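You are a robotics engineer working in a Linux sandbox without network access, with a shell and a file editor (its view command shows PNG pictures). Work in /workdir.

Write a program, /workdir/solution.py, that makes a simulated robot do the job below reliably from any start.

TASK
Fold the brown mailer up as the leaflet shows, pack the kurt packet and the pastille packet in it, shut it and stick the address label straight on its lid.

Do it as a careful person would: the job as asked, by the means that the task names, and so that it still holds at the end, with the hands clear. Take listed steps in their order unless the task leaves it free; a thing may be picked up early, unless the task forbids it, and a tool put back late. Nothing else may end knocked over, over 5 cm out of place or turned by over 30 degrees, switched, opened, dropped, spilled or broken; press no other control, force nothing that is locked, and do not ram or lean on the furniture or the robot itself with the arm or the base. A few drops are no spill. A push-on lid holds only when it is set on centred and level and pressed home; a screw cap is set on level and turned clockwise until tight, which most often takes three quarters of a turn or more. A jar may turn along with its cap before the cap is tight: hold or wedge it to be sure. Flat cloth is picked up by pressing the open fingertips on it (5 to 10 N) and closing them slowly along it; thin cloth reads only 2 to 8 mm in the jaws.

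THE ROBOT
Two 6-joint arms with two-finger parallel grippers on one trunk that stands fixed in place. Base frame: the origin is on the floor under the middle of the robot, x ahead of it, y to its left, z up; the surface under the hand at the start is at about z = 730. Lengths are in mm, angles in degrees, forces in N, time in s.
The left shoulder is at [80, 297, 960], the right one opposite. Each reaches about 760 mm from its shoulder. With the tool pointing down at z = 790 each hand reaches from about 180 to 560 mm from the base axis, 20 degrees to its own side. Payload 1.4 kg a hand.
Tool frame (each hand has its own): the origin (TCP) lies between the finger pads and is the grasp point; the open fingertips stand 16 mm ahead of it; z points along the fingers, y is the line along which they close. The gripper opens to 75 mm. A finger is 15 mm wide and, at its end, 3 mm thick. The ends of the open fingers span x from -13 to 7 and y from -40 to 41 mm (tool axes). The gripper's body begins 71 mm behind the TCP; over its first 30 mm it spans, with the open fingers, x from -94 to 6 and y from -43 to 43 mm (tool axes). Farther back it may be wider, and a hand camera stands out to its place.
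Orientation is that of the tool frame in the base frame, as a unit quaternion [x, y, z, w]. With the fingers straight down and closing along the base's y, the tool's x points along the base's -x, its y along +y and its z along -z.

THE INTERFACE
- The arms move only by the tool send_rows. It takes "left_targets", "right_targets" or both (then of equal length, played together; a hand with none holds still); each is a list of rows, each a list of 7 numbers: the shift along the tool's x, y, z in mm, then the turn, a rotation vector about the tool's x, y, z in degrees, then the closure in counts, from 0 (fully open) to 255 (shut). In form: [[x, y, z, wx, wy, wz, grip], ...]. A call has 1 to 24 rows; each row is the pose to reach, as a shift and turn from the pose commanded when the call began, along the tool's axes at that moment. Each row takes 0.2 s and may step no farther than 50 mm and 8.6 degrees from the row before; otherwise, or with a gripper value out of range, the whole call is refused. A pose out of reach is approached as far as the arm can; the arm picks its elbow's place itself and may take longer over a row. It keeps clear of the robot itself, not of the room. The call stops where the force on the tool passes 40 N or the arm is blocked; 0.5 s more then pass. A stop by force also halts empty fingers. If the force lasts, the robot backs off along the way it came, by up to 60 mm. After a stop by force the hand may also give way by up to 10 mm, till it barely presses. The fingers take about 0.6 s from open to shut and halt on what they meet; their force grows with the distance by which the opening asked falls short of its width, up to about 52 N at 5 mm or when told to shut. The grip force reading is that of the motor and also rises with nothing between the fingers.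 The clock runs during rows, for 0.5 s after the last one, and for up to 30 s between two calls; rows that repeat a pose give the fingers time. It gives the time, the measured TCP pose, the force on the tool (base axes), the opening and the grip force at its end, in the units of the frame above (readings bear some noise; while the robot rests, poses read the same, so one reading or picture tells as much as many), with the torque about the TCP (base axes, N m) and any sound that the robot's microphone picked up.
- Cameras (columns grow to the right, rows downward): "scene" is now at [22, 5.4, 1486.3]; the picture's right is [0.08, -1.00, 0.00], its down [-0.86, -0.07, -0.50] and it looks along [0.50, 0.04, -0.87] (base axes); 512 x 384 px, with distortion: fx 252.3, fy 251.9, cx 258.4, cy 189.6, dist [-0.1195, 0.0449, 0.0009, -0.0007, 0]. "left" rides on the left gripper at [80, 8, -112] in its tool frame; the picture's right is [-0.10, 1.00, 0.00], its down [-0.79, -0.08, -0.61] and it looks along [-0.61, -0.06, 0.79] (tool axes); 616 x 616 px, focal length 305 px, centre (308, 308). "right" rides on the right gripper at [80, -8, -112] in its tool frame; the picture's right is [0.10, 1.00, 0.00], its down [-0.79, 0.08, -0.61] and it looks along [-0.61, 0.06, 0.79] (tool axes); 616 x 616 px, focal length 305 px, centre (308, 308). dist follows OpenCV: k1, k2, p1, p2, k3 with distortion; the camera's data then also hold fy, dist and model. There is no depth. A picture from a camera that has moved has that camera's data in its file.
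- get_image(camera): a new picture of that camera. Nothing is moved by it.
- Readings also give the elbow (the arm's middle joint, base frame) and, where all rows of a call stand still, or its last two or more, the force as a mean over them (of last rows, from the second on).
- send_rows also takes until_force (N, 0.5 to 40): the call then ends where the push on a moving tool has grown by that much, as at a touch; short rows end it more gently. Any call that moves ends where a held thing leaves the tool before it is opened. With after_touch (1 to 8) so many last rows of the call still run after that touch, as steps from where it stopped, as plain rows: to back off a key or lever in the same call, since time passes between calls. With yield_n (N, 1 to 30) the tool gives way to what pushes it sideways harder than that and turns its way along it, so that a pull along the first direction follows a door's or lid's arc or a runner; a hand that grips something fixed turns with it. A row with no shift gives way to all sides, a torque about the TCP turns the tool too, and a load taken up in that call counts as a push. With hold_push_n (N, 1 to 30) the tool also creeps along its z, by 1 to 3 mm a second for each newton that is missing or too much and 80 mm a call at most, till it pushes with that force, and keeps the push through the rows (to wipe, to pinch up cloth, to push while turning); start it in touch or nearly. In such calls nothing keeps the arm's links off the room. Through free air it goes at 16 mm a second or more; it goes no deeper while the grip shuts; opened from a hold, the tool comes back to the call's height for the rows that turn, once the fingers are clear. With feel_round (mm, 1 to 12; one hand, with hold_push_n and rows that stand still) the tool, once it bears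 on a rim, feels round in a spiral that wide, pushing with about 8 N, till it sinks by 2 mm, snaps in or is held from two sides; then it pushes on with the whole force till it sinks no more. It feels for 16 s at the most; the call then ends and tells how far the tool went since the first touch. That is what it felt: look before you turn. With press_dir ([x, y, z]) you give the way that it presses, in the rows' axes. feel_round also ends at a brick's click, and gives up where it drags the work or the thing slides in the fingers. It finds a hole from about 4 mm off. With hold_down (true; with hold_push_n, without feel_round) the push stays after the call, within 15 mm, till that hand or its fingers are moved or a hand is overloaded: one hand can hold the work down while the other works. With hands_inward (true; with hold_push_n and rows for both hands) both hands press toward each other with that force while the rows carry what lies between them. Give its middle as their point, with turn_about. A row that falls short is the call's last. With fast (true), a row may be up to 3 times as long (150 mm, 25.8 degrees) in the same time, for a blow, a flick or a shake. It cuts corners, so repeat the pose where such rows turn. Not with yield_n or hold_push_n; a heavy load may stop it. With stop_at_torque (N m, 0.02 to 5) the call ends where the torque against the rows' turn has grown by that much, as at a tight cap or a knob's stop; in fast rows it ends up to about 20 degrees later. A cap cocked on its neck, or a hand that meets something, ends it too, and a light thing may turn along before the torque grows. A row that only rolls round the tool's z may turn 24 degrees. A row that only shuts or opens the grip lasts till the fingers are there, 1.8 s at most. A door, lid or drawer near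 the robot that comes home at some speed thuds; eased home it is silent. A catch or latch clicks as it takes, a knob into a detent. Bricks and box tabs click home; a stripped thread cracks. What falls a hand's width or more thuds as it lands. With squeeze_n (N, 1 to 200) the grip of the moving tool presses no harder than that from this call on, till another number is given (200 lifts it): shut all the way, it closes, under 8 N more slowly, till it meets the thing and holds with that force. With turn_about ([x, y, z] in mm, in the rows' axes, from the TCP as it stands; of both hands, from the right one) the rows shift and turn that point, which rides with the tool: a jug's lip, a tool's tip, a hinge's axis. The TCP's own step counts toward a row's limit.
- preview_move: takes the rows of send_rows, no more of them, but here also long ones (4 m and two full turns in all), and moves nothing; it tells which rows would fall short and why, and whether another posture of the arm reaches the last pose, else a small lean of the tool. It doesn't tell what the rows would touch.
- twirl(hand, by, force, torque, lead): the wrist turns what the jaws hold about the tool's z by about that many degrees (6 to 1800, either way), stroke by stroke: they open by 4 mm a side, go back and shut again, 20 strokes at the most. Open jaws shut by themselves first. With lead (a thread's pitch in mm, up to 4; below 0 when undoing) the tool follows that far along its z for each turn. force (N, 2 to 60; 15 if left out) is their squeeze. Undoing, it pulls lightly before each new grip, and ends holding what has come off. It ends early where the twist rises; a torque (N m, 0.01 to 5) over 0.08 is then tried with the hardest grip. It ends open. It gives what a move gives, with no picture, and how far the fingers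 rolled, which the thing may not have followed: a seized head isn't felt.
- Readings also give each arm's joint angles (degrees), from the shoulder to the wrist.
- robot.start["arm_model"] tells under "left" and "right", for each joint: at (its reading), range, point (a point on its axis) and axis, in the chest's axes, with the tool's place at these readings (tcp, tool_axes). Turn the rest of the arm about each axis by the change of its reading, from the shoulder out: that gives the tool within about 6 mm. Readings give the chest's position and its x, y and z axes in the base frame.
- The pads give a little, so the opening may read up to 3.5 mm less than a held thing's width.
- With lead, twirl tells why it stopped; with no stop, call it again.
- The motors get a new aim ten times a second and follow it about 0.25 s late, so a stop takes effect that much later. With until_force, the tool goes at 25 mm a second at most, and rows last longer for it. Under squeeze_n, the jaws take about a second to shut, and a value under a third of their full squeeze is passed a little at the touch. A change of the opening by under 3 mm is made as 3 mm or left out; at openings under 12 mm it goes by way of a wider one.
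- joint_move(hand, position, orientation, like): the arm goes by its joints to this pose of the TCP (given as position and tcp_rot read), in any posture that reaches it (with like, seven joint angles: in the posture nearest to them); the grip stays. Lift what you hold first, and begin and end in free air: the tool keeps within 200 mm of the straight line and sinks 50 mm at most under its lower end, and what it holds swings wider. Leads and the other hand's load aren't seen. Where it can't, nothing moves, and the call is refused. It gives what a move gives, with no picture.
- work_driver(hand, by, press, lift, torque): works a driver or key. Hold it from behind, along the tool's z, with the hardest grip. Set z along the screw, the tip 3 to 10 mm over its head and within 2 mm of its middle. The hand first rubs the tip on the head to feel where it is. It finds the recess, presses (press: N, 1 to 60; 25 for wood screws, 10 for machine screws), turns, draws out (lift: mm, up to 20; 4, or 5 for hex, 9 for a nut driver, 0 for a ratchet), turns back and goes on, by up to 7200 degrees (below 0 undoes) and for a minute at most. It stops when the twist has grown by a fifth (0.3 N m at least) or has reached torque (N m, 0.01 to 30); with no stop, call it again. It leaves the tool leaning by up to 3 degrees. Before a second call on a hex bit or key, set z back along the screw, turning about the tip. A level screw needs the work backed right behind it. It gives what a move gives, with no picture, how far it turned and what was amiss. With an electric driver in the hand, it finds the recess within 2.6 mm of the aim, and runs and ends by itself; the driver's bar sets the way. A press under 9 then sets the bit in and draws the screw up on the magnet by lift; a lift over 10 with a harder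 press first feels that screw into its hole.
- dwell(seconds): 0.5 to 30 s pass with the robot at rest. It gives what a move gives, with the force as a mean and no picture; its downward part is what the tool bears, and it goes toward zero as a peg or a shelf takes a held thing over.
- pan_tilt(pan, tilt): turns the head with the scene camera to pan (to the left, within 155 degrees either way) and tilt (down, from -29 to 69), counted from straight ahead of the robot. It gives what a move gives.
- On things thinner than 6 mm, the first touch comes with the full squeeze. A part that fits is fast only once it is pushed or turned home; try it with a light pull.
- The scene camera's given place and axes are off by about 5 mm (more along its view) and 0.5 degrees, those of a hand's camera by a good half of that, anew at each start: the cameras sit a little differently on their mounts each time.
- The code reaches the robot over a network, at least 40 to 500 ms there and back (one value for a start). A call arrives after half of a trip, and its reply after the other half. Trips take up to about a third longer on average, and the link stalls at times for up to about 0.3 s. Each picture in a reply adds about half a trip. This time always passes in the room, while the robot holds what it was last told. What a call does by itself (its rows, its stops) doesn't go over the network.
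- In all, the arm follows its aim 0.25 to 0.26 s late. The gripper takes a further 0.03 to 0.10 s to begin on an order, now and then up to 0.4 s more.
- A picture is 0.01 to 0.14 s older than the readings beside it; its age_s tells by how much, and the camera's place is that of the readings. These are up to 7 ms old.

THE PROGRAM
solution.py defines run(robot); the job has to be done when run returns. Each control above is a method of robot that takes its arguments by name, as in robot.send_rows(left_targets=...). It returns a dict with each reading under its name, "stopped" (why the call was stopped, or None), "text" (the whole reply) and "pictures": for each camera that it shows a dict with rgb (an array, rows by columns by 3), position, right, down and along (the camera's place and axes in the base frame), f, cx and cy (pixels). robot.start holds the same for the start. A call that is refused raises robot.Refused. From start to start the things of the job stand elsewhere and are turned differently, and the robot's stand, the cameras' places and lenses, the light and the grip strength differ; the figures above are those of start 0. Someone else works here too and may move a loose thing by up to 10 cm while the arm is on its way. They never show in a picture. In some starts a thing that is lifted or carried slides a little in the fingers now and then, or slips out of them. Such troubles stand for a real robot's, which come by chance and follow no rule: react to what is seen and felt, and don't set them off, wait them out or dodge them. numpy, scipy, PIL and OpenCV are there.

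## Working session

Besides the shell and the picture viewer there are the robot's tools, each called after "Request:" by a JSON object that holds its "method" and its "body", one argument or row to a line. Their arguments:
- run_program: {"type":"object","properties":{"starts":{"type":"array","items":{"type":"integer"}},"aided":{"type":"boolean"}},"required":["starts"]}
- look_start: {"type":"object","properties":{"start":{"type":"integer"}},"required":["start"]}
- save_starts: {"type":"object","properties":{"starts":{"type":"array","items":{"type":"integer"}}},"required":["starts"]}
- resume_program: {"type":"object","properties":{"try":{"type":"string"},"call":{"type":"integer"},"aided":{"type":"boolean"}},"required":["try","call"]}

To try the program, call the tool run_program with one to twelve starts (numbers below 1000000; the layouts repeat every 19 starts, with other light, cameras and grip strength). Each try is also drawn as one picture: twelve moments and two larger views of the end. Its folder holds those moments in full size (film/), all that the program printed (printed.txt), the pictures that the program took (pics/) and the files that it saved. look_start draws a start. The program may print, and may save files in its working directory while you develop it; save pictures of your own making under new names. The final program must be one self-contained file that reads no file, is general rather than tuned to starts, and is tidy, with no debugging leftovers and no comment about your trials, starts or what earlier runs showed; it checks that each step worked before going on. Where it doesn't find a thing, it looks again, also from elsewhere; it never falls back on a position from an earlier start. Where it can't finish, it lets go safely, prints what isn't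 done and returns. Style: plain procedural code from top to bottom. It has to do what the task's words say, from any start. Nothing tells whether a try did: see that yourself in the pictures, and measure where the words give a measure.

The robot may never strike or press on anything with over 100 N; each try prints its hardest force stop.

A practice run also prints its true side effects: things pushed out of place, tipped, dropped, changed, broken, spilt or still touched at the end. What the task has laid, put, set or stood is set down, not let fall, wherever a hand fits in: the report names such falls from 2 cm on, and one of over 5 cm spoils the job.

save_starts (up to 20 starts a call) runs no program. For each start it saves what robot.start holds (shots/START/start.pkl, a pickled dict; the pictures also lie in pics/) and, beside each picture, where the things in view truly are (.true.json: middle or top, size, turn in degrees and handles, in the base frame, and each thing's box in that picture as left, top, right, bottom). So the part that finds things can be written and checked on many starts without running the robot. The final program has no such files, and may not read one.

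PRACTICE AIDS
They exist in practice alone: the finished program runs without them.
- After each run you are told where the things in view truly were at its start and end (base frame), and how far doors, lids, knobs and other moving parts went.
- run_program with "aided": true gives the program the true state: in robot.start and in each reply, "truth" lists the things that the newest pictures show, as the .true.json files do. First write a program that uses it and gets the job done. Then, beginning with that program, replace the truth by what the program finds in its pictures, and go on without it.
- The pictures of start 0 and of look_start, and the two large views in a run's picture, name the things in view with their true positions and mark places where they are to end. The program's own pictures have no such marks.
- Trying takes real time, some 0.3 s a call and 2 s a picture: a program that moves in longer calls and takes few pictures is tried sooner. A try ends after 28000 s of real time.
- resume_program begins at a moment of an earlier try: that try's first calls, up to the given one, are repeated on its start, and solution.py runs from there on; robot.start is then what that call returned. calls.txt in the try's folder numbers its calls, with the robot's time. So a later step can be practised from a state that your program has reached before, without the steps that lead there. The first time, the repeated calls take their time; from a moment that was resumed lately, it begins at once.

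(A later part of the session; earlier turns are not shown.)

```bash
cd /workdir; ls; wc -l src/*.py; cat src/g_fold.py
```

```text
__pycache__
ck
ed.py
exp.py
exp_plain.py
exp_steps.py
exp_sweep.py
exp_trial.py
geo.py
kin.py
lg.sh
lib0.py
lib1.py
mk.sh
mocks.sh
mont.py
pics
pk.py
plot.py
runs
shots
sm.sh
solution.py
src
start0
tr.sh
v
vis.py
   432 src/a_arm.py
    85 src/b_model.py
   172 src/c_see.py
   194 src/d_calib.py
   182 src/dev.py
   108 src/e_things.py
   317 src/f_drag.py
   503 src/g_fold.py
   258 src/h_pack.py
   112 src/i_label.py
   153 src/j_run.py
  2516 total


# ---------------------------------------------------------------- creasing

def pin(p, R, load=10):
    """Holds the mailer down with shut fingertips."""
    p = touching(p, R)
    return [way(p + z * UP, R) for z in (10, 4, 0)] + [way(p, R, -press * UP) for press in (2, (2 * load + 6) / 5, (4 * load + 2) / 5, load, load)]


def unpin(h, rise=15):
    at_rest = stay(h, force=(0, 0, 0))
    return [stay(h, force=S.arm[h].force / 2), at_rest, way(at_rest.p + 12 * UP, at_rest.R), way(at_rest.p + rise * UP, at_rest.R, step=45)]


def outward(name):
    return along(*PANELS[name].out)


def finger(R, out, opening):
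    """The inner corner of the end of the finger on that side."""
    return vec(4.5, np.sign(R[:, 1] @ out) * opening / 2, 16)


def swung(name, edge, angle, reach=1.0, under=0.0):
    """A point of a panel, a share of the way from its crease to the given edge, with the panel at this angle."""
    panel, edge = PANELS[name], vec(*edge, CARD / 2)
    p = edge - panel.out * ((edge - panel.crease) @ panel.out) * (1 - reach) - under * UP
    return on_panel(name, p, **{name: angle})


def pry_tuck(x, press):
    """Raises the tuck's edge by friction, far enough for it to stay off the table; False if the finger lost the edge."""
    out, held, holding = outward('tuck'), at(0, 20, CARD), slanted(outward('front'), 35, 12)
    R, start = slanted(out, 12), at(x, 308, 0.5)
    fly({'left': route('left', start + 7 * out + 22 * UP, R, opening=45, point=finger(R, out, 45), over=TABLE + 100),
         'right': route('right', held + 24 * UP, holding, opening=0, over=TABLE + 100)})
    against = pin(held, holding, 12)
    move({'left': [way(start + 7 * out + z * UP, R) for z in (10, 4, 0)] + [way(start + 7 * out, R, -3 * UP, hold=2)], 'right': against})
    floor = np.clip(where('left')[2] - start[2], -5, 5) * UP
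    acting = [way(start + floor + gap * out, R, -press * UP - push * out)
              for gap, push in ((4, 2), (2, 3.5), (0, 4.5), (0, 5.5), (0, 6.3), (0, 7), (0, 7.5), (0, 8), (0, 8), (0, 8))]

    def edge(lid):
        return on_panel('tuck', (x, 308, 1), back=min(lid, 9), lid=lid, tuck=min(lid / 4, 4)) + floor

    for a in (0, 0, 0.15, 0.3, 0.6, 1, 1.4, 2, 2.7, 3.5, 4.5, 5.5, 6.5, 7.7, 9, 11, 13, 15, 17, 19, 21, 23, 24, 24):
        radial = unit(edge(a) - on_panel('lid', (x, 127, 1), back=min(a, 9)))
        acting.append(way(edge(a), R, -8 * radial + min(1.3, a / 6) * np.cross(along(1, 0, 0), radial)))
    move({'left': acting, 'right': [way(against[-1].p, holding, -12 * UP + max(0, -w.force @ out - 2.5) * out) for w in acting]})
    overrun = (edge(24) - where('left')) @ radial;say('  overrun',overrun.round())
    move({'left': [way(edge(18), R, -4 * radial), way(edge(12), R, -1 * radial), way(edge(7) + 8 * out, R), way(edge(6) + 30 * out, R)],
          'right': [way(against[-1].p, holding, -12 * UP + push * out) for push in (1, 0)]})
    return overrun < 20


def break_back():
    """Gets a finger under the raised tuck and lifts it till the back wall's crease gives."""
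    out = outward('tuck')
    R = slanted(out, 45, 10)
    edge = on_panel('tuck', (0, 308, 0), back=1, lid=6, tuck=1) if S.box['lid'] < 3 else on_panel('tuck', (0, 308, 0))
    below = edge - min(20, 0.5 * (edge[2] - TABLE)) * UP
    ways = [way(below + 27 * out + 28 * UP, R, opening=75, point=finger(R, out, 75), swing=8), way(below + 17 * out + 7 * UP, R),
            way(below + 10 * out, R, hold=1), way(below - 5 * out, R, step=8), way(below - 25 * out + 8 * UP, R, 0.5 * UP, step=10)]
    for a in (9, 14, 20, 27, 34, 41, 48, 48, 48, 36, 24, 14):
        ways.append(way(on_panel('tuck', (0, 280, 0), back=max(a, S.box['back']), lid=8, tuck=0), R, 1.2 * UP))
    move({'left': ways + [way(ways[-1].p + 50 * out, R), way(ways[-1].p + 50 * out + 30 * UP, R, opening=0, point=TIP)]})


def tuck_height():
    return on_panel('tuck', (0, 308, 0))[2] - TABLE


def lift_lid_end(least):
    """Creases the blank's back so far that the tuck stands this high off the table."""
    out = outward('tuck')
    for x, press in ((0, 1.8), (-25, 2.6), (25, 1.3), (0, 2.2), (-25, 3.2), (25, 1.8), (0, 2.6), (0, 1.5)):
        try:
            if tuck_height() > 13:
                R, held, holding = slanted(out, 45, 10), at(0, 20, CARD), slanted(-out, 35, 12)
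                fly({'left': route('left', at(0, 365, 90), R, opening=75, over=TABLE + 130),
                     'right': route('right', held + 24 * UP, holding, opening=0, over=TABLE + 100)})
                move({'right': pin(held, holding, 12)})
                break_back()
            elif pry_tuck(x, press):
                break_back()
            move({'right': unpin('right', 60)})
        except Stopped:
            recover()
        look({'back': 12, 'lid': 6}, {'back': 1, 'lid': 3}, x=10, y=10)
        if tuck_height() > least:
            return
        if not is_at(S.first_place, 2) and tuck_height() < 35:
            drag_blank(S.first_place)
    raise GiveUp('the lid could not be lifted off the table')


def beside(h, name, edge, backward):
    """The route that lays an open finger next to a flat panel's edge."""
    out = outward(name)
    R, p = slanted(out, 45, backward), swung(name, edge, 0) + 14 * out + (5.5 + backward / 6) * UP
    return route(h, p + 20 * UP, R, opening=75, point=finger(R, out, 75), over=TABLE + 100) + [way(p + 6 * UP, R), way(p, R)]


def slip_under(h, name, far=34):
    now, out = stay(h), outward(name)
    move({h: [way(now.p - 18 * out + UP, now.R, step=9), way(now.p - far * out + 5 * UP, now.R, step=9, hold=1)]})


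def felt_angle(h, name):
    """The angle round a panel's crease at which the fingertip stands."""
    panel = PANELS[name]
    p = apply(inverse(frames(S.box)[panel.parent]), where(h)) - panel.crease
    return np.degrees(np.arctan2(p[2], p @ panel.out))


def raise_front():
    """Tips the blank by pressing its lid down, gets a finger under the front wall and bends it over."""
    out, edge, holding = outward('front'), (30, -126.3), slanted(outward('back'), 35, 12)
    fly({'left': route('left', on_panel('lid', (0, 215, 30)), holding, opening=0, over=TABLE + 130), 'right': beside('right', 'front', edge, 10)})
    move({'left': [way(at(0, 215, 25), holding, step=15)] + pin(at(0, 215, CARD), holding, 4)})
    slip_under('right', 'front')
    move({'left': unpin('left', 25) + [way(at(0, 205, 90), holding, step=20), way(at(30, 8, 60), holding, step=45), way(at(30, 8, 25), holding)]
          + pin(at(30, 8, CARD), holding, 14)})
    R = stay('right').R

    def at_angle(a, push):
        return way(swung('front', edge, a, 0.82, 1.5), R, frames({**S.box, 'front': a})['front'][:3, 2] * push)

    ways = [way(stay('right').p, R, 1.75 * (UP - out), opening=w, point=finger(R, out, w)) for w in (59, 42, 26)]
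    ways += [at_angle(a, push) for a, push in ((22, 4.2), (30, 5.6), (40, 7), (50, 7))]
    for push in (7, 9, 11):
        move({'right': ways + [at_angle(55, push)] * 2})
        ways = [];say('  felt',felt_angle('right', 'front').round())
        if felt_angle('right', 'front') > 58:
            break
    ways = [at_angle(a, np.interp(a, (90, 135), (4.5, 7))) for a in (70, 81, 92, 103, 114, 125, 136, 136, 136)]
    ways += [at_angle(a, push) for a, push in ((120, 2.8), (104, 0.7), (88, 0), (72, 0), (58, 0))]
    move({'right': ways + [way(ways[-1].p + 30 * (out + UP), R), way(ways[-1].p + 30 * out + 70 * UP, R)]})
    move({'left': unpin('left', 90)})


def stand_lid_up():
    """Pinches the tuck and swings lid and back wall up together, keeping them taut."""
    out, start = outward('back'), dict(S.box)
    held, holding = at(0, 10, CARD), slanted(-out, 22, 12)

    def on_tuck(back, y=274.0, push=0.0, pull=0.0, **more):
        left = np.interp(back, (start['back'], 60), (1, 0))
        bends = {'back': back, 'lid': start['lid'] * left - 4 * (1 - left), 'tuck': start['tuck'] * left}
        T = frames({**S.box, **bends})['tuck']
        R = slanted(out, min(66, 90 - sum(bends.values())), np.interp(S.box['y'], (-10, 90), (20, 42)))
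        return way(apply(T, (-5, y, CARD / 2)), R, push * T[:3, 2] + pull * T[:3, 1], swing=8.3, step=45, **more)

    first = on_tuck(start['back'], 335)
    fly({'left': route('left', first.p, first.R, opening=60, over=TABLE + 150),
         'right': route('right', held + 24 * UP, holding, opening=0, over=TABLE + 100)})
    ways = [on_tuck(start['back'], 305), on_tuck(start['back'], hold=1), on_tuck(start['back'], opening=0, hold=3)]
    move({'left': ways, 'right': pin(held, holding, 14)})
    check_grip('left', CARD)
    ways = [on_tuck(a, push=1.8, pull=np.interp(a, (45, 70), (3.5, 0))) for a in np.r_[start['back'] + 2, np.arange(start['back'] + 6, 98, 7), 98]]
    ways += [on_tuck(a) for a in (90, 78, 66, 56)]
    move({'left': ways + [on_tuck(52, opening=60, hold=2), on_tuck(52, 310), on_tuck(52, 345)]})
    move({'right': unpin('right', 60)})


def raise_back():
    """Bends the back wall far over with shut fingertips, so that it stays well up."""
    out, start = outward('back'), S.box['back']
    backward = np.interp(S.box['y'], (-10, 90), (20, 36))
    R, held, holding = slanted(out, 63, backward), at(0, -18, CARD), slanted(-out, 18, 12)

    def behind(back, push=0.0):
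        T = frames({**S.box, 'back': back})['back']
        return way(apply(T, (0, 114, -4)), slanted(out, np.interp(back, (55, 90), (63, 52)), backward), push * T[:3, 2], step=45)

    fly({'left': [way(at(0, 320, 170), stay('left').R, opening=0, step=45), way(at(0, 300, 70), R, step=45, swing=14), way(at(0, 220, 30), R, step=45)],
         'right': route('right', held + 24 * UP, holding, opening=0)})
    ways = [way(at(0, y, z), R) for y, z in ((200, 24), (180, 20), (165, 18), (150, 16), (140, 16), (130, 16), (121, 17), (113, 18))]
    ways += [behind(a, np.interp(a, (start, 110, 126), (1, 4.2, 7.5))) for a in np.r_[np.linspace(start + 4, 126, 9), 126, 126]]
    ways += [behind(a, push) for a, push in ((112, 3), (95, 1), (75, 0), (55, 0))]
    against = pin(held, holding, 14)
    against += [way(against[-1].p, holding, against[-1].force + max(0, -w.force @ out - 3) * out) for w in ways[8:]]
    move({'left': ways + [way(at(0, 170, 60), R), way(at(0, 290, 150), R, step=45)], 'right': against})
    move({'right': unpin('right', 90)})


def ready(h):
    """The route to a place beside the mailer from which the hand's camera sees it."""
    return route(h, at(200 * ACROSS[h], -30, 150), slanted(outward(h + ' outer'), 20, 5), over=TABLE + 130)


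def front_grip(h, place=None, angle=85, x=35):
    """Where a hand pinches the upright front wall with the mailer at this place."""
    box = {**S.box, **dict(zip(PLACE, place_of(S.box) if place is None else place)), 'front': angle}
    return apply(frames(box)['front'], (x * ACROSS[h], -104, CARD / 2)), rz(box['yaw']) @ rx(85 - angle) @ rz(90 - 90 * SIDE[h]) @ ry(-23) @ DOWN


def take_front(h, others, **grip):
    """Pinches the front wall and draws it upright; a second try reaches for a wall that leans farther out."""
    p, R = front_grip(h, **grip)
    for out, dip in ((12, 2), (22, 15)):
        start = p + out * outward('front') - dip * UP
        fly({h: route(h, start + (45 + dip) * UP, R, opening=70, over=TABLE + 135), **others})
        move({h: [way(start + 15 * UP, R), way(start, R, hold=1), way(p, R, opening=0, hold=3)]})
        if holds(h, CARD):
            return
        move({h: [way(p, R, opening=30, hold=1), way(p + 50 * UP, R)]})
        others = {}
    raise Stopped('the front wall was missed')


def leave_front(h, p, spring=6, opening=50):
    R, aside = stay(h).R, p + spring * outward('front')
    return [way(p, R), way(aside, R, opening=opening, hold=2), way(aside - 60 * R[:, 2] + 12 * own_side(h), R)]


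def slide_to(h, goal):
    """Takes the mailer by its front wall and slides it to another place."""
    take_front(h, {OTHER[h]: ready(OTHER[h])} if abs(wrap(goal[2] - S.box['yaw'])) < 30 else {}, angle=90, x=55)
    path = best_path(outline(S.box), place_of(S.box), goal, held=True)
    length = max(abs(path[-1, 2] - path[0, 2]) / 6, np.linalg.norm(path[-1, :2] - path[0, :2]) / 20)
    places = [[np.interp(t, np.linspace(0, 1, len(path)), c) for c in path.T] for t in eased(length, 1)]
    move({h: [way(*front_grip(h, place, 90, 55), step=45, swing=8.3) for place in places + places[-1:]]})
    S.box.update(zip(PLACE, goal))
    move({h: leave_front(h, stay(h).p, 9)})
    fly({h: ready(h) for h in SIDE})


def bring_to(h, goal):
    """Slides the mailer to this place till a look shows it there."""
    for _ in range(4):
        before = dict(zip(PLACE, place_of(S.box)))
        try:
            slide_to(h, goal)
        except Stopped:
            recover()
        look({**dict(zip(PLACE, goal)), 'front': 69}, before, x=12, y=12, yaw=6)
        if is_at(goal, 1.3):
            return
    raise GiveUp('the mailer would not slide into place')


def carry_round():
    """Turns the mailer so that its sides point to the two arms."""
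    R = front_grip('left')[1]
    fly({'right': rest('right'), 'left': [way(at(0, 290, 150), stay('left').R), way(at(-20, 280, 255), R, step=45, swing=14),
                                          way(at(-35, 170, 255), R, step=60), way(at(-35, -40, 130), R, step=70)]})
    bring_to('left', S.place_for['ears'])


def pushing(p, R, way_on):
    """Where the shut fingertips are when their end touches p on its way in this direction."""
    return p + 5.5 * R[:, 0] - way_on * (abs(way_on @ R) @ (8, 3, 0))


def ear_ways(h, wall):
    """Ways for shut fingertips that get behind an ear and bend it far in; its wall gives as it is pushed."""
    name, out, back = '%s %s ear' % (h, wall), outward(h + ' outer'), wall == 'back'
    ways = []
    for a, push in ((-40, 0), (-24, 0), (-8, 0.3), (8, 1.2), *((a, 2.1) for a in range(22, 62, 13)), *((a, 1.7) for a in range(75, 168, 14)),
                    (168, 2.5), (168, 2.5), (146, 0.5), (121, 0), (96, 0), (71, 0)):
        R = slanted(out, np.interp(a, (20, 90), (45, 30)), np.interp(a, (-40, 20, 110), (5, 5, 15) if back else (7, 14, 8)))
        T = frames({**S.box, name: a, wall: S.box[wall] + 8 * push * cos(a)})[name]
        p = apply(T, (ACROSS[h] * np.interp(a, (40, 100), (133, 140)), 93 if back else -89, 0))
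        ways.append(way(np.maximum(pushing(p, R, T[:3, 2]), touching(vec(p[0], p[1], TABLE + 7), R) * UP - (999, 999, 0)), R, push * T[:3, 2] * (1, 1, back)))
    return ways


def across(h, x, z, y=-10):
    """A point so far out toward this hand's side, and so high."""
    return at(ACROSS[h] * x, y, z)


def fold_ears(h):
    """Bends in those ears of a side that still stand out while the other hand holds the base down."""
    other, out = OTHER[h], outward(h + ' outer')
    held, holding = across(h, 15, CARD), slanted(-out, 25, 12)
    for k, wall in enumerate(wall for wall in ('front', 'back') if S.box['%s %s ear' % (h, wall)] < 74):
        ways = ear_ways(h, wall)
        first, R, aside = ways[0].p, ways[0].R, 45 * out + 12 * outward(wall)
        routes = {h: route(h, first + aside + 25 * UP, R, opening=0, over=TABLE + 120)}
        fly(routes if k else {**routes, other: route(other, held + 24 * UP, holding, opening=0, over=TABLE + 120)})
        ways = ([way(first + aside + 4 * UP, R, hold=1), way(first + aside - 25 * out + 2 * UP, R)] + ways
                + [way(ways[-1].p + 60 * UP + 15 * out, ways[-1].R)])
        S.ears=getattr(S,'ears',0)+(h=='right' and wall=='front');S.trace=2*(S.ears==2 and wall=='front' and h=='right')
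        move({h: ways} if k else {h: ways, other: pin(held, holding, 14)});S.trace=0
    move({other: unpin(other, 100)})
    fly({side: ready(side) for side in SIDE})


def side_edge(h):
    return ACROSS[h] * 229.3, -10


def side_ways(h):
    """Ways for a finger that lies under a side flap: they bend the flap upright, ease it back and leave it."""
    under, out = stay(h), outward(h + ' outer')
    ways = [way(under.p, under.R, opening=w, point=finger(under.R, out, w)) for w in (68, 61, 54, 47, 40, 40, 40, 40)]
    for a, push in ((14, 1), (22, 1.7), *((a, 2) for a in range(32, 93, 10)), (98, 2), (98, 2), (85, 1), (70, 0.3), (55, 0), (40, 0), (28, 0)):
        ways.append(way(swung(h + ' outer', side_edge(h), a, 0.83, 1.5), under.R, push * (cos(a) * UP - sin(a) * out)))
    return ways + [way(ways[-1].p + 50 * out + 15 * UP, under.R), way(ways[-1].p + 60 * out + 80 * UP, under.R)]


def raise_side(h):
    """Lifts the mailer by its front wall to get a finger under a side flap, sets it down and bends the flap upright."""
    other, outer = OTHER[h], h + ' outer'
    take_front(other, {h: beside(h, outer, side_edge(h), 28)})
    p, R = front_grip(other)
    move({other: way(p + 42 * UP + 8 * outward('back'), R, step=15)})
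    slip_under(h, outer, 28)
    move({h: side_ways(h), other: [way(p + z * UP, R) for z in (24, 12, 6, 3, 0)] + [way(p, R, -press * UP) for press in (2, 5, 8)]})
    move({other: [way(p, R, -3 * UP)] + leave_front(other, p)})


def hold_ends(h):
    """Pinches a back ear and bears down on it till the back wall is upright; the fingers then lie on the front ear and keep that wall up too."""
    other, name, start, out = OTHER[h], h + ' back ear', S.box['back'], outward(h + ' outer')
    backward = np.interp(reach_to(h, across(h, 95, 0, 60)), (455, 505), (6, 22))

    def on_ear(back, press=0.0, above=0.0, **more):
        share = np.interp(back, (start, 90), (0, 1))
        skew = min(5, 10 * share)
        p = on_panel(name, (ACROSS[h] * 146, 100.5, CARD / 2), **{'back': back, name: 88 + skew})
        R = rz(-0.4 * ACROSS[h] * skew) @ slanted(out, -2, backward + (58 - backward) * share)
        to_crease = unit(np.cross(out, np.cross(at(0, 64, 0) - p, out)))
        return way(p + above * UP, R, press * (0.8 * (1 - share) * (to_crease + UP) - UP), **more)

    first = on_ear(start, above=50)
    take_front(other, {h: route(h, first.p, first.R, opening=36, over=TABLE + 120)}, angle=90, x=63)
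    pushed_back = (where(other) - stay(other).p) @ outward('back')
    S.box.update(zip(PLACE[:2], at(0, np.clip(pushed_back - 4, -2, 9), 0)))
    move({h: [on_ear(start, above=15), on_ear(start, hold=1), on_ear(start, opening=0, hold=4)], other: stay(other, force=-3 * UP)}, squeeze_n=10)
    check_grip(h, CARD)
    move({h: [on_ear(start, 4)] + [on_ear(a, 8) for a in np.linspace(start, 92, 8)] + [on_ear(92, 10, hold=2)]}, snaps=1);say('  ends',pushed_back.round(),where(h)[2]-stay(h).p[2]);fine(other,'ends')
    move({h: stay(h, hold=1), other: stay(other)}, squeeze_n=200)
    move({other: leave_front(other, stay(other).p, 0, 30)})
    ease_off(h, 2.6)
    S.box.update({'front': 88, 'back': 88, name: 90})


def ease_off(h, rise):
    """Bears down less and less till the hand has risen so far: at their stops the end walls are in the side flap's way."""
    held, low = stay(h), where(h)[2]
    for share in np.arange(0.8, -0.1, -0.05):
        move({h: way(np.r_[held.p[:2], low + rise], held.R, share * held.force)})
        if where(h)[2] > low + rise:
            break
    say('  eased off',share,where(h)[2]-low);fine(OTHER[h],'off')


def free_ends(h):
    held = stay(h)
    move({h: [way(held.p, held.R), way(held.p, held.R, opening=30, hold=2)]})


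def roll_over(h, ease):
    """Pushes a side flap upright and over the ears with one finger, backs its wall with the other and pinches it shut."""
    other, outer, top, inner, out = OTHER[h], h + ' outer', h + ' top', h + ' inner', outward(h + ' outer')

    def straddle(wall, bend, inward, down, clear=0.0):
        first, y = min(0.75 * bend, 90), np.interp(bend, (110, 160), (16, 43))
        T = frames({**S.box, outer: wall, top: first, inner: bend - first})
        outside = apply(T[outer], (ACROSS[h] * 147, y, -np.interp(bend, (60, 100), (9, 0))))
        inside = apply(T[inner], (ACROSS[h] * np.interp(bend, (50, 110), (197, 210)), y, -clear))
        span = inside - outside
        outward_lean = np.clip(np.degrees(np.arctan2(span[2], -span @ out)), 0, np.interp(wall, (30, 58), (40, 56)))
        R = slanted(out, outward_lean, np.interp(bend, (100, 160), (30, 48)))
        closing = R[:, 1] * np.sign(-R[:, 1] @ out)
        opening = span @ closing if bend > 40 else np.interp(wall, (50, 88), (30, 56))
        return way(inside - closing * opening / 2, R, -inward * out - down * UP, opening=min(75, opening), point=TIP, swing=8.3)

    bent = S.box[top] + S.box[inner]
    if bent < 60:
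        steps = [(30, 0, 0, 0, 8), (44, 0, 0.1, -0.1), (58, 0, 0.6, -0.4), (72, 2, 1.2, -0.4), (84, 4, 1.8, -0.2), (91, 8, 3, 0.3),
                 (92, 20, 4.4, 1.6), (92, 32, 5, 3), (92, 44, 4.6, 4.1), (92, 56, 3.7, 4.6), (92, 68, 2.8, 4.4), *[(91, 80, 2, 4.2)] * 4, (91, 92, 1.7, 4)]
    else:
        steps = [(wall, min(bent, 104), push, 0, 14) for wall, push in ((35, 0), (50, 0.5), (62, 1.5), (74, 2.3), (84, 2.8), (91, 3), (91, 3))]
    steps += [(90, 104, 1.4, 4.5), (90, 116, 1.2, 5.8), (90, 126, 1, 7), (90, 134, 1, 7.5), (90, 142, 1, 7.5), (90, 150, 1, 7), (90, 162, 1.2, 5), (90, 174, 1.5, 3)]
    ways = [straddle(*step) for step in steps]
    fly({h: route(h, ways[0].p + 45 * out + 25 * UP, ways[0].R, opening=ways[0].opening, over=TABLE + 150)})
    ways += [way(ways[-1].p, ways[-1].R, -3 * UP, opening=0, hold=2)]
    held = stay(other)
    easing = np.interp(np.arange(-len(ways), 0), (-15, -12, -5, -2), (0, 1, 1, 0.3)) * ease
    others = [way(held.p + 2 * e * UP, held.R, held.force - 0.8 * (w.force @ out) * out) for e, w in zip(easing, ways)]
    move({h: ways, other: others}, snaps=3);fine(h,'roll')
    check_grip(h, 9)
    S.box.update({outer: 90, top: 85, inner: 93})


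def drop_tabs(h):
    """Keeps a light pinch on the rolled wall and presses on its ridge with the palm till the tabs click."""
    def pressing(press, backward=51, above=0.0, **more):
        return way(across(h, 95, 67 + above, -31), slanted(outward(h + ' outer'), -1, backward), -press * UP, point=PALM, **more)

    hardest = 19
    for squeeze in (4, 7, 3, 5):
        move({h: stay(h, hold=1)}, squeeze_n=squeeze);fine(h,'eased')
        borne = go({h: [pressing(press) for press in (4, 9, 13, 16, hardest)] + [pressing(hardest, backward) for backward in (53, 55, 55)]}, snaps=2);fine(h,'pressed%d'%hardest);say(S.clicks,S.last[h+'_ft_force'])
        if S.clicks >= 2:
            go({h: [pressing(14, 55), pressing(hardest - 4, 55, opening=24, hold=2)]}, snaps=1);fine(h,'seated')
            break
        hardest += np.clip(33 - np.linalg.norm(S.last[h + '_ft_force']), 0, 4) if borne else -3
        move({h: [pressing(10, 55), pressing(3, 53), pressing(3)]}, snaps=1)
        move({h: [pressing(2, opening=15, hold=3), pressing(2, opening=0, hold=3)]}, snaps=1, squeeze_n=200);fine(h,'again')
        if h == 'left' and width('right') < 10:
            free_ends('right')
    move({h: [pressing(8, 55), pressing(3, 55, opening=24, hold=1), pressing(0, 55, 10), pressing(0, 55, 75)]}, snaps=1, squeeze_n=200);fine(h,'let go')


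def seat_tabs(h):
    """Presses shut fingertips on the middle of a rolled wall's ridge."""
    R = upright(h, 16, -3)
    p = pushing(across(h, 91, 66, 0), R, -UP)
    fly({h: route(h, p + 45 * UP, R, opening=0, over=TABLE + 130)})
    go({h: [way(p + z * UP, R) for z in (25, 12, 4, 0)] + [way(p, R, -press * UP) for press in (3, 8, 13, 18, 22, 25, 25)]});fine(h,'seat');say(S.clicks,S.last[h+'_ft_force'])
    move({h: unpin(h, 70)}, snaps=1)
    fly({h: ready(h)});fine(h,'seat left')


def take_side(h):
    """Pinches a rolled side wall."""
    R, p = slanted(outward(h + ' outer'), 0, 22), across(h, 95, 40)
    fly({h: route(h, p - 65 * R[:, 2], R, opening=40)})
    move({h: [way(p, R, step=20, hold=1), way(p, R, opening=0, hold=3)]})
    check_grip(h, 9)


def slide_by_side(goal, press):
    """Slides the mailer, pinched by its left wall, to this place and bears down on it there."""
    start, R, ways = place_of(S.box), stay('left').R, []
    for t in eased(max(np.linalg.norm((goal - start)[:2]) / 20, abs(goal[2] - start[2]) / 5), 1):
        S.box.update(zip(PLACE, start + t * (goal - start)))
        ways.append(way(across('left', 95, 40), rz(t * (goal[2] - start[2])) @ R))
    move({'left': ways + [way(ways[-1].p, ways[-1].R, -share * press * UP) for share in (0, 0.4, 1)]})


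def slide_between(goal):
    """Clamps the mailer's side walls between the shut fingertips and slides it to this place."""
    def clamp(h, push=0.0, clear=0.0):
        out = outward(h + ' outer')
        R = slanted(out, 35, 22)
        return way(pushing(across(h, 100 + clear, 30 + clear / 2, -25), R, -out), R, -push * out, point=TIP)

    start = place_of(S.box)
    fly({h: route(h, clamp(h, clear=40).p, clamp(h).R, opening=0, over=TABLE + 130) for h in SIDE})
    ways = {h: [clamp(h, clear=clear) for clear in (25, 12, 4, 0)] + [clamp(h, push) for push in (2.5, 5)] for h in SIDE}
    for t in eased(max(np.linalg.norm((goal - start)[:2]) / 15, abs(goal[2] - start[2]) / 4), 1):
        S.box.update(zip(PLACE, start + t * (goal - start)))
        for h in SIDE:
            ways[h].append(clamp(h, 5))
    move({h: ways[h] + [clamp(h, push) for push in (5, 2, 0)] + [clamp(h, clear=clear) for clear in (12, 40)] for h in SIDE})
    fly({h: ready(h) for h in SIDE})


def square_up(goal):
    """Slides the walled mailer back to this place if it has strayed."""
    for _ in range(3):
        if is_at(goal, 1.2):
            return
        before = dict(zip(PLACE, place_of(S.box)));say('  square up',before,goal)
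        try:
            slide_between(goal)
        except Stopped:
            recover()
        look(dict(zip(PLACE, goal)), before, x=10, y=10, yaw=5)
    if not is_at(goal, 2.5):
        raise GiveUp('the mailer would not slide into place')


def lock_side(h):
    S.clicks = 0
    roll_over(h, h == 'left')
    drop_tabs(h)


def lock_left_side():
    if not is_at(S.place_for['left'], 2):
        bring_to('right', S.place_for['left'])
    hold_ends('right');S.only='^[FB]|^[oit]L';brief('held')
    lock_side('left')
    free_ends('right')
    held = stay('right')
    move({'right': [way(held.p - 50 * held.R[:, 2] + z * UP, held.R) for z in (25, 90)]})
    fly({h: ready(h) for h in SIDE})
    S.box.update(front=87, back=89)


def lock_right_side():
    """Takes the mailer by its rolled side to where the other side has room, and from there to its place for packing."""
    take_side('left')
    slide_by_side(S.place_for['right'], 10)
    look({}, {'right outer': 15}, x=8, y=8, yaw=4, holding=True)
    if S.box['right outer'] < 26:
        fly({'right': beside('right', 'right outer', side_edge('right'), 28)})
        slip_under('right', 'right outer', 28)
        move({'right': side_ways('right')})
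    lock_side('right')
    fly({'right': route('right', vec(410, -170, TABLE + 160), slanted(own_side('right'), 20, 5), over=TABLE + 130)})
    slide_by_side(PACKING_PLACE, 0)
    held = stay('left')
    move({'left': [way(held.p, held.R, opening=36, hold=2), way(held.p - 75 * held.R[:, 2], held.R)]})
    fly({h: ready(h) for h in SIDE})
```

```bash
cd /workdir; diff v/src_076/g_fold.py src/g_fold.py; cat src/j_run.py; cat src/i_label.py
```

```text
337a338
>     ease_off(h, 2.6)
340a342,351
> def ease_off(h, rise):
>     """Bears down less and less till the hand has risen so far: at their stops the end walls are in the side flap's way."""
>     held, low = stay(h), where(h)[2]
>     for share in np.arange(0.8, -0.1, -0.05):
>         move({h: way(np.r_[held.p[:2], low + rise], held.R, share * held.force)})
>         if where(h)[2] > low + rise:
>             break
>     say('  eased off',share,where(h)[2]-low);fine(OTHER[h],'off')
> 
> 
374c385
<     others = [way(held.p + 6 * e * UP, held.R, held.force * (1 - e) - 0.8 * (w.force @ out) * out) for e, w in zip(easing, ways)]
---
>     others = [way(held.p + 2 * e * UP, held.R, held.force - 0.8 * (w.force @ out) * out) for e, w in zip(easing, ways)]
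466a478,479
>     if not is_at(S.place_for['left'], 2):
>         bring_to('right', S.place_for['left'])


# ---------------------------------------------------------------- the job

def attempt(step, outcomes, least, tries=3, **spread):
    """Does a step till a look shows that no angle is less than its least; outcomes holds the angles that it may leave."""
    for _ in range(tries):
        before = {name: S.box[name] for name in outcomes[0]}
        try:
            step()
        except Stopped as e:
            recover();say('  FAILED',e)
        look(*outcomes, before, **spread)
        if all(S.box[name] >= angle for name, angle in least.items()):
            return True
        say('  FAILED', {name: round(S.box[name]) for name in least})
    return False


def insist(done, trouble):
    if not done:
        raise GiveUp(trouble)


def front_wall_up():
    for least in (52, 62, 68):
        lift_lid_end(least)
        if attempt(raise_front, [{'front': 68}], {'front': 55}, 1 + (least == 68), front=6, lid=3):
            return
    raise GiveUp('the front wall stays down')


def back_wall_up():
    insist(attempt(stand_lid_up, [{'back': 38, 'lid': 5}], {'back': 26}, tuck=2), 'the lid stays down')
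    insist(attempt(raise_back, [{'back': 47, 'lid': 2}], {'back': 39}, tuck=2) or S.box['back'] > 33, 'the back wall stays down')


def ears_and_side_up(h):
    ears, outer = [h + ' front ear', h + ' back ear'], h + ' outer'
    outcomes = [{**dict(zip(ears, angles)), 'front': 52, 'back': 34} for angles in ((87, 87), (87, 0), (0, 87))]
    insist(attempt(lambda: fold_ears(h), outcomes, dict.fromkeys(ears, 74)) or min(S.box[ear] for ear in ears) > 60, 'an ear stays out')
    S.box.update(dict.fromkeys(ears, 87))
    if h == 'right' and abs(S.place_for['ears'][1] - S.place_for[h][1]) > 10:
        bring_to('left', S.place_for[h])
    insist(attempt(lambda: raise_side(h), [{outer: 39, 'front': 68, 'back': 39}], {outer: 24}, x=8, y=8), 'a side wall stays down')


def lock(h, step):
    """Rolls a side wall over till it stands by itself, then presses its tabs home."""
    names = [h + ' outer', h + ' top', h + ' inner', 'front', 'back']
    rolled, sprung = (90, 85, 93, 87, 89), (50, 33, 70, 68, 42) if h == 'left' else (50, 33, 70, 87, 89)
    stands = False
    for _ in range(6):
        before, again = [S.box[name] for name in names], stands
        try:
            seat_tabs(h) if again else step()
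        except Stopped as e:
            recover(h);say('  FAILED',e)
        look(*(dict(zip(names, angles)) for angles in (rolled, sprung, before)), x=8, y=8, yaw=4)
        stands = S.box[h + ' outer'] > 80
        if stands and again:
            S.box.update(zip(names, rolled))
            return
        if not stands: say('  FAILED lock')
    raise GiveUp('a side wall would not lock')


def wings_in():
    square_up(PACKING_PLACE)
    names = ['left wing', 'right wing', 'lid', 'tuck']
    outcomes = [dict(zip(names, angles)) for angles in ((87, 87, 43, 1), (55, 55, 10, 0))]
    insist(attempt(lambda: (fold_wings(), draw_lid_down()), outcomes, dict(zip(names, (70, 70, 28))), x=8, y=8, yaw=4), 'the wings are not between the walls')
    S.box.update(dict.fromkeys(names[:2], 87))


def lid_shut():
    inside, outside, spread = {'lid': 76, 'tuck': 100}, {'lid': 64, 'tuck': 52}, {'x': 8, 'y': 8, 'yaw': 4}
    for _ in range(16):
        square_up(SHUTTING_PLACE)
        lid, tuck = S.box['lid'], S.box['tuck']
        if lid > 82 or lid + tuck > 152:
            if attempt(press_home, [{'lid': 90, 'tuck': 89}, outside], {'lid': 84}, 1, **spread):
                S.box.update(lid=90, tuck=89)
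                return
        elif lid < 30:
            wings_in()
        elif tuck < (25 if lid > 57 else 12):
            attempt(bend_tuck, [{'lid': 43, 'tuck': 22}], {}, 1, **spread)
        elif lid > 57:
            attempt(lift_lid, [{'lid': 42, 'tuck': tuck}], {}, 1, **spread)
        elif tuck < 40:
            attempt(curl_tuck, [{'lid': 46, 'tuck': 49}, {'lid': 62, 'tuck': tuck}], {}, 1, **spread)
        else:
            attempt(tuck_in, [inside, outside], {}, 1, **spread)
    raise GiveUp('the lid would not shut')


def label_on():
    for _ in range(4):
        if 'label' in S.handled:
            fly({h: ready(h) for h in SIDE})
            look(x=8, y=8)
            if label_shows():
                press_label()
                return
        square_up(PACKING_PLACE);label_shows()
        grip = take_label()
        look(holding=True)
        S.handled.add('label')
        lay_label(grip)
    raise GiveUp('the label could not be taken')


def hands_clear():
    fly({h: rest(h) for h in SIDE});lab('end')
    insist(label_shows(), 'the label is not on the lid')


STAGES = (('laying the blank ready', get_ready),
          ('raising the front wall', front_wall_up),
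          ('raising the back wall', back_wall_up),
          ('turning the mailer', carry_round),
          ('folding the right ears and side', lambda: ears_and_side_up('right')),
          ('sliding the mailer over', lambda: bring_to('right', S.place_for['left'])),
          ('folding the left ears and side', lambda: ears_and_side_up('left')),
          ('locking the left side', lambda: lock('left', lock_left_side)),
          ('locking the right side', lambda: lock('right', lock_right_side)),
          ('packing', pack_both),
          ('folding the wings', wings_in),
          ('folding the tuck and shutting the lid', lid_shut),
          ('sticking the label on', label_on),
          ('the last check', hands_clear))


def do(stage):
    try:
        stage()
    except Stopped as e:
        recover();say('  FAILED stage',e)
        stage()
    anchor()


def run(robot):
    begin(robot)
    for k, (_, stage) in enumerate(STAGES):
        try:
            do(stage)
        except (GiveUp, robot.Refused) as trouble:
            recover()
            print('Gave up: %s. Not done: %s.' % (trouble, ', '.join(name for name, _ in STAGES[k:])))
            return
    print('The mailer is folded, packed, shut and labelled.')


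# ---------------------------------------------------------------- the label

FREE = 83  # so much of the label's length most often stands out of the pinch


def on_label(T, grip, y, z, slope, opening=0.0, pull=0.0, **more):
    """A pinch for the near end of a label that lies at T; its lower fingertip is at (y, z), and the fingers slope so."""
    M = T[:3, :3] @ rx(-slope)
    R = tool(M @ vec(-sin(grip.skew), cos(grip.skew), 0), grip.camera * M[:, 2])
    return way(apply(T, (0, y, z)), R, -pull * T[:3, 1], opening=opening, point=(-1, -grip.camera * opening / 2, 16), swing=8.3, **more)


def scoop(T, grip):
    """Ways that bring the lower finger up under the label's overhang and shut the other on it."""
    y, z, a = -50 + 14 * cos(grip.slope), -14 * sin(grip.slope), grip.slope
    ways = [on_label(T, grip, y - gap * sin(a) - back, z - gap * cos(a), a, 66) for gap, back in ((16, 18), (16, 0), (8, 0), (0, 0))]
    ways += [on_label(T, grip, y + 6 * sin(a), z + 6 * cos(a), a, 56)]
    return ways + [on_label(T, grip, -35, 3, a, opening) for opening in (44, 32, 20, 10, 0, 0, 0)]


def peel(T, grip):
    return [on_label(T, grip, -35 + 0.5 * s, 3 + 0.87 * s, np.interp(s, (0, 40), (grip.slope, 60))) for s in (6, 16, 26, 36, 46, 58, 70, 82, 96, 112, 130, 130, 130)]


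def spare_for(w):
    q = joints_for('right', w.p, w.R, w.point)
    return min(4 * (joint_margin(q) - 3), gap_to_stand('right', balls('right', q, w.opening)) - 8)


def label_grip(T, lid):
    """The flattest and straightest pinch that the right hand can make both at the feeder and on the lid."""
    def cost(grip):
        spare = min(map(spare_for, scoop(T, grip)[::3] + peel(T, grip)[::4] + [on_label(lid, grip, -36, 4, 32, 10), on_label(lid, grip, -5, 70, 50)]))
        return grip.slope + 0.3 * abs(grip.skew) + 4 * max(0, 5 - spare)

    return min((SimpleNamespace(camera=camera, skew=skew, slope=slope)
                for camera in (1, -1) for skew in range(-20, 46, 5) for slope in range(30, 76, 5)), key=cost)


def take_label():
    """Pinches the label's overhang and peels it off the feeder."""
    label = seek('label', 'right')
    T = pose(label.top, rz(label.yaw))
    grip = label_grip(T, lid_top());say('  label', label.top, label.yaw, grip, truth().get('address label'))
    ways = scoop(T, grip)
    fly({'right': route('right', ways[0].p + 60 * UP, ways[0].R, opening=66, point=ways[0].point, over=TABLE + 150)})
    move({'right': [way(ways[0].p + 20 * UP, ways[0].R)] + ways[:1] * 2});lab('before')
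    move({'right': ways[1:5]+ways[4:5]});lab('scooped')
    move({'right': ways[5:]});lab('pinched')
    move({'right': peel(T, grip)});lab('peeled')
    return grip


def free_length():
    """How far the label stands out of the pinch, by where its pale face ends against the lid in the left hand's picture."""
    view, lengths = take_view('left'), np.arange(56, 116)
    P = where('right') + [[along(x, s * cos(43), -s * sin(43)) for x in range(-24, 13, 3)] for s in lengths]
    red = np.median(sample(view.red, pixels(view, camera_pose(view), P)), axis=1)
    pale, brown = np.median(red[:10]), np.median(red[-12:]);say('  free',pale,brown,lengths[0] + (red < (pale + brown) / 2).sum(),where('right'),red.round(1)[::4])
    return np.clip(lengths[0] + (red < (pale + brown) / 2).sum(), 70, 95) if brown - pale > 0.25 else FREE


def lay_label(grip):
    """Sets the label's far end on the lid and lays it down; the left hand holds it there while the pinch lets go."""
    def swung_down(angle, above=0.0, **more):
        return on_label(lid, grip, 50 - free * cos(angle), free * sin(angle) + above, 32, **more)

    def dab(y, press=6):
        return pin(apply(lid, (0, y, 0)), pressing, press)

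    lid = lid_top()
    pressing, first = upright('left', 0, 30), on_label(lid, grip, -38, 83, 32)
    fly({'right': route('right', first.p, first.R, point=first.point, over=lid[2, 3] + 125) + [way(first.p, first.R, hold=2)],
         'left': route('left', apply(lid, (-75, 30, 75)), upright('left', 8, 12), opening=70)});lab('over')
    free = free_length()
    near = 50 - free
    move({'right': [swung_down(37, above) for above in (32, 20, 10, 5, 2, 2)], 'left': [way(apply(lid, (-60, 40, 60)), pressing, opening=0)]})
    move({'right': [swung_down(a, 3) for a in (31, 24, 17, 10, 4)] + [swung_down(0, 4, pull=0.5, hold=1)]});lab('laid')
    move({'left': [way(apply(lid, (-10, 38, 30)), pressing)] + dab(38) + [way(apply(lid, (0, 38, 12)), pressing)] + dab(16)
          + [way(apply(lid, (0, 16, 12)), pressing)] + dab(-6, 8)})
    move({'right': [on_label(lid, grip, near, 4, 32, opening) for opening in (8, 14, 14)]
          + [on_label(lid, grip, near - y, 4, 32, 14) for y in (7, 15, 25, 40)] + [on_label(lid, grip, near - 75, 40, 32, 14)]});lab('left go')
    move({'left': unpin('left', 15) + dab(-35) + unpin_from(dab(-35)[-1])})


def press_label():
    """Dabs the label down along both of its sides."""
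    R, lid = lean(S.box['yaw'] - 90, 22), lid_top()
    fly({'left': route('left', apply(lid, (0, 40, 30)), R, opening=52, over=TABLE + 120)})
    ways = []
    for y in (40, 20, 0, -20, -40):
        down = pin(apply(lid, (0, y - 6, 0)), R, 10)
        ways += down + unpin_from(down[-1], 14)
    move({'left': ways + [way(ways[-1].p + 50 * UP, R)]})


def unpin_from(pressed, rise=60):
    return [way(pressed.p, pressed.R, pressed.force / 3), way(pressed.p + 10 * UP, pressed.R), way(pressed.p + rise * UP, pressed.R)]


def lid_top():
    return pose(at(0, 1.7, 66), rz(S.box['yaw']))


def label_shows():
    """Whether the middle of the lid is much paler than its sides."""
    view = take_view('scene')
    middle, sides = (np.nanmedian(sample(view.red, pixels(view, camera_pose(view), apply(lid_top(), [(x, y, 0) for x in xs for y in range(-40, 41, 5)]))))
                     for xs in (range(-25, 26, 5), (-75, -70, -65, 65, 70, 75)));say('  label shows',middle,sides)
    return middle < sides - 0.25
```

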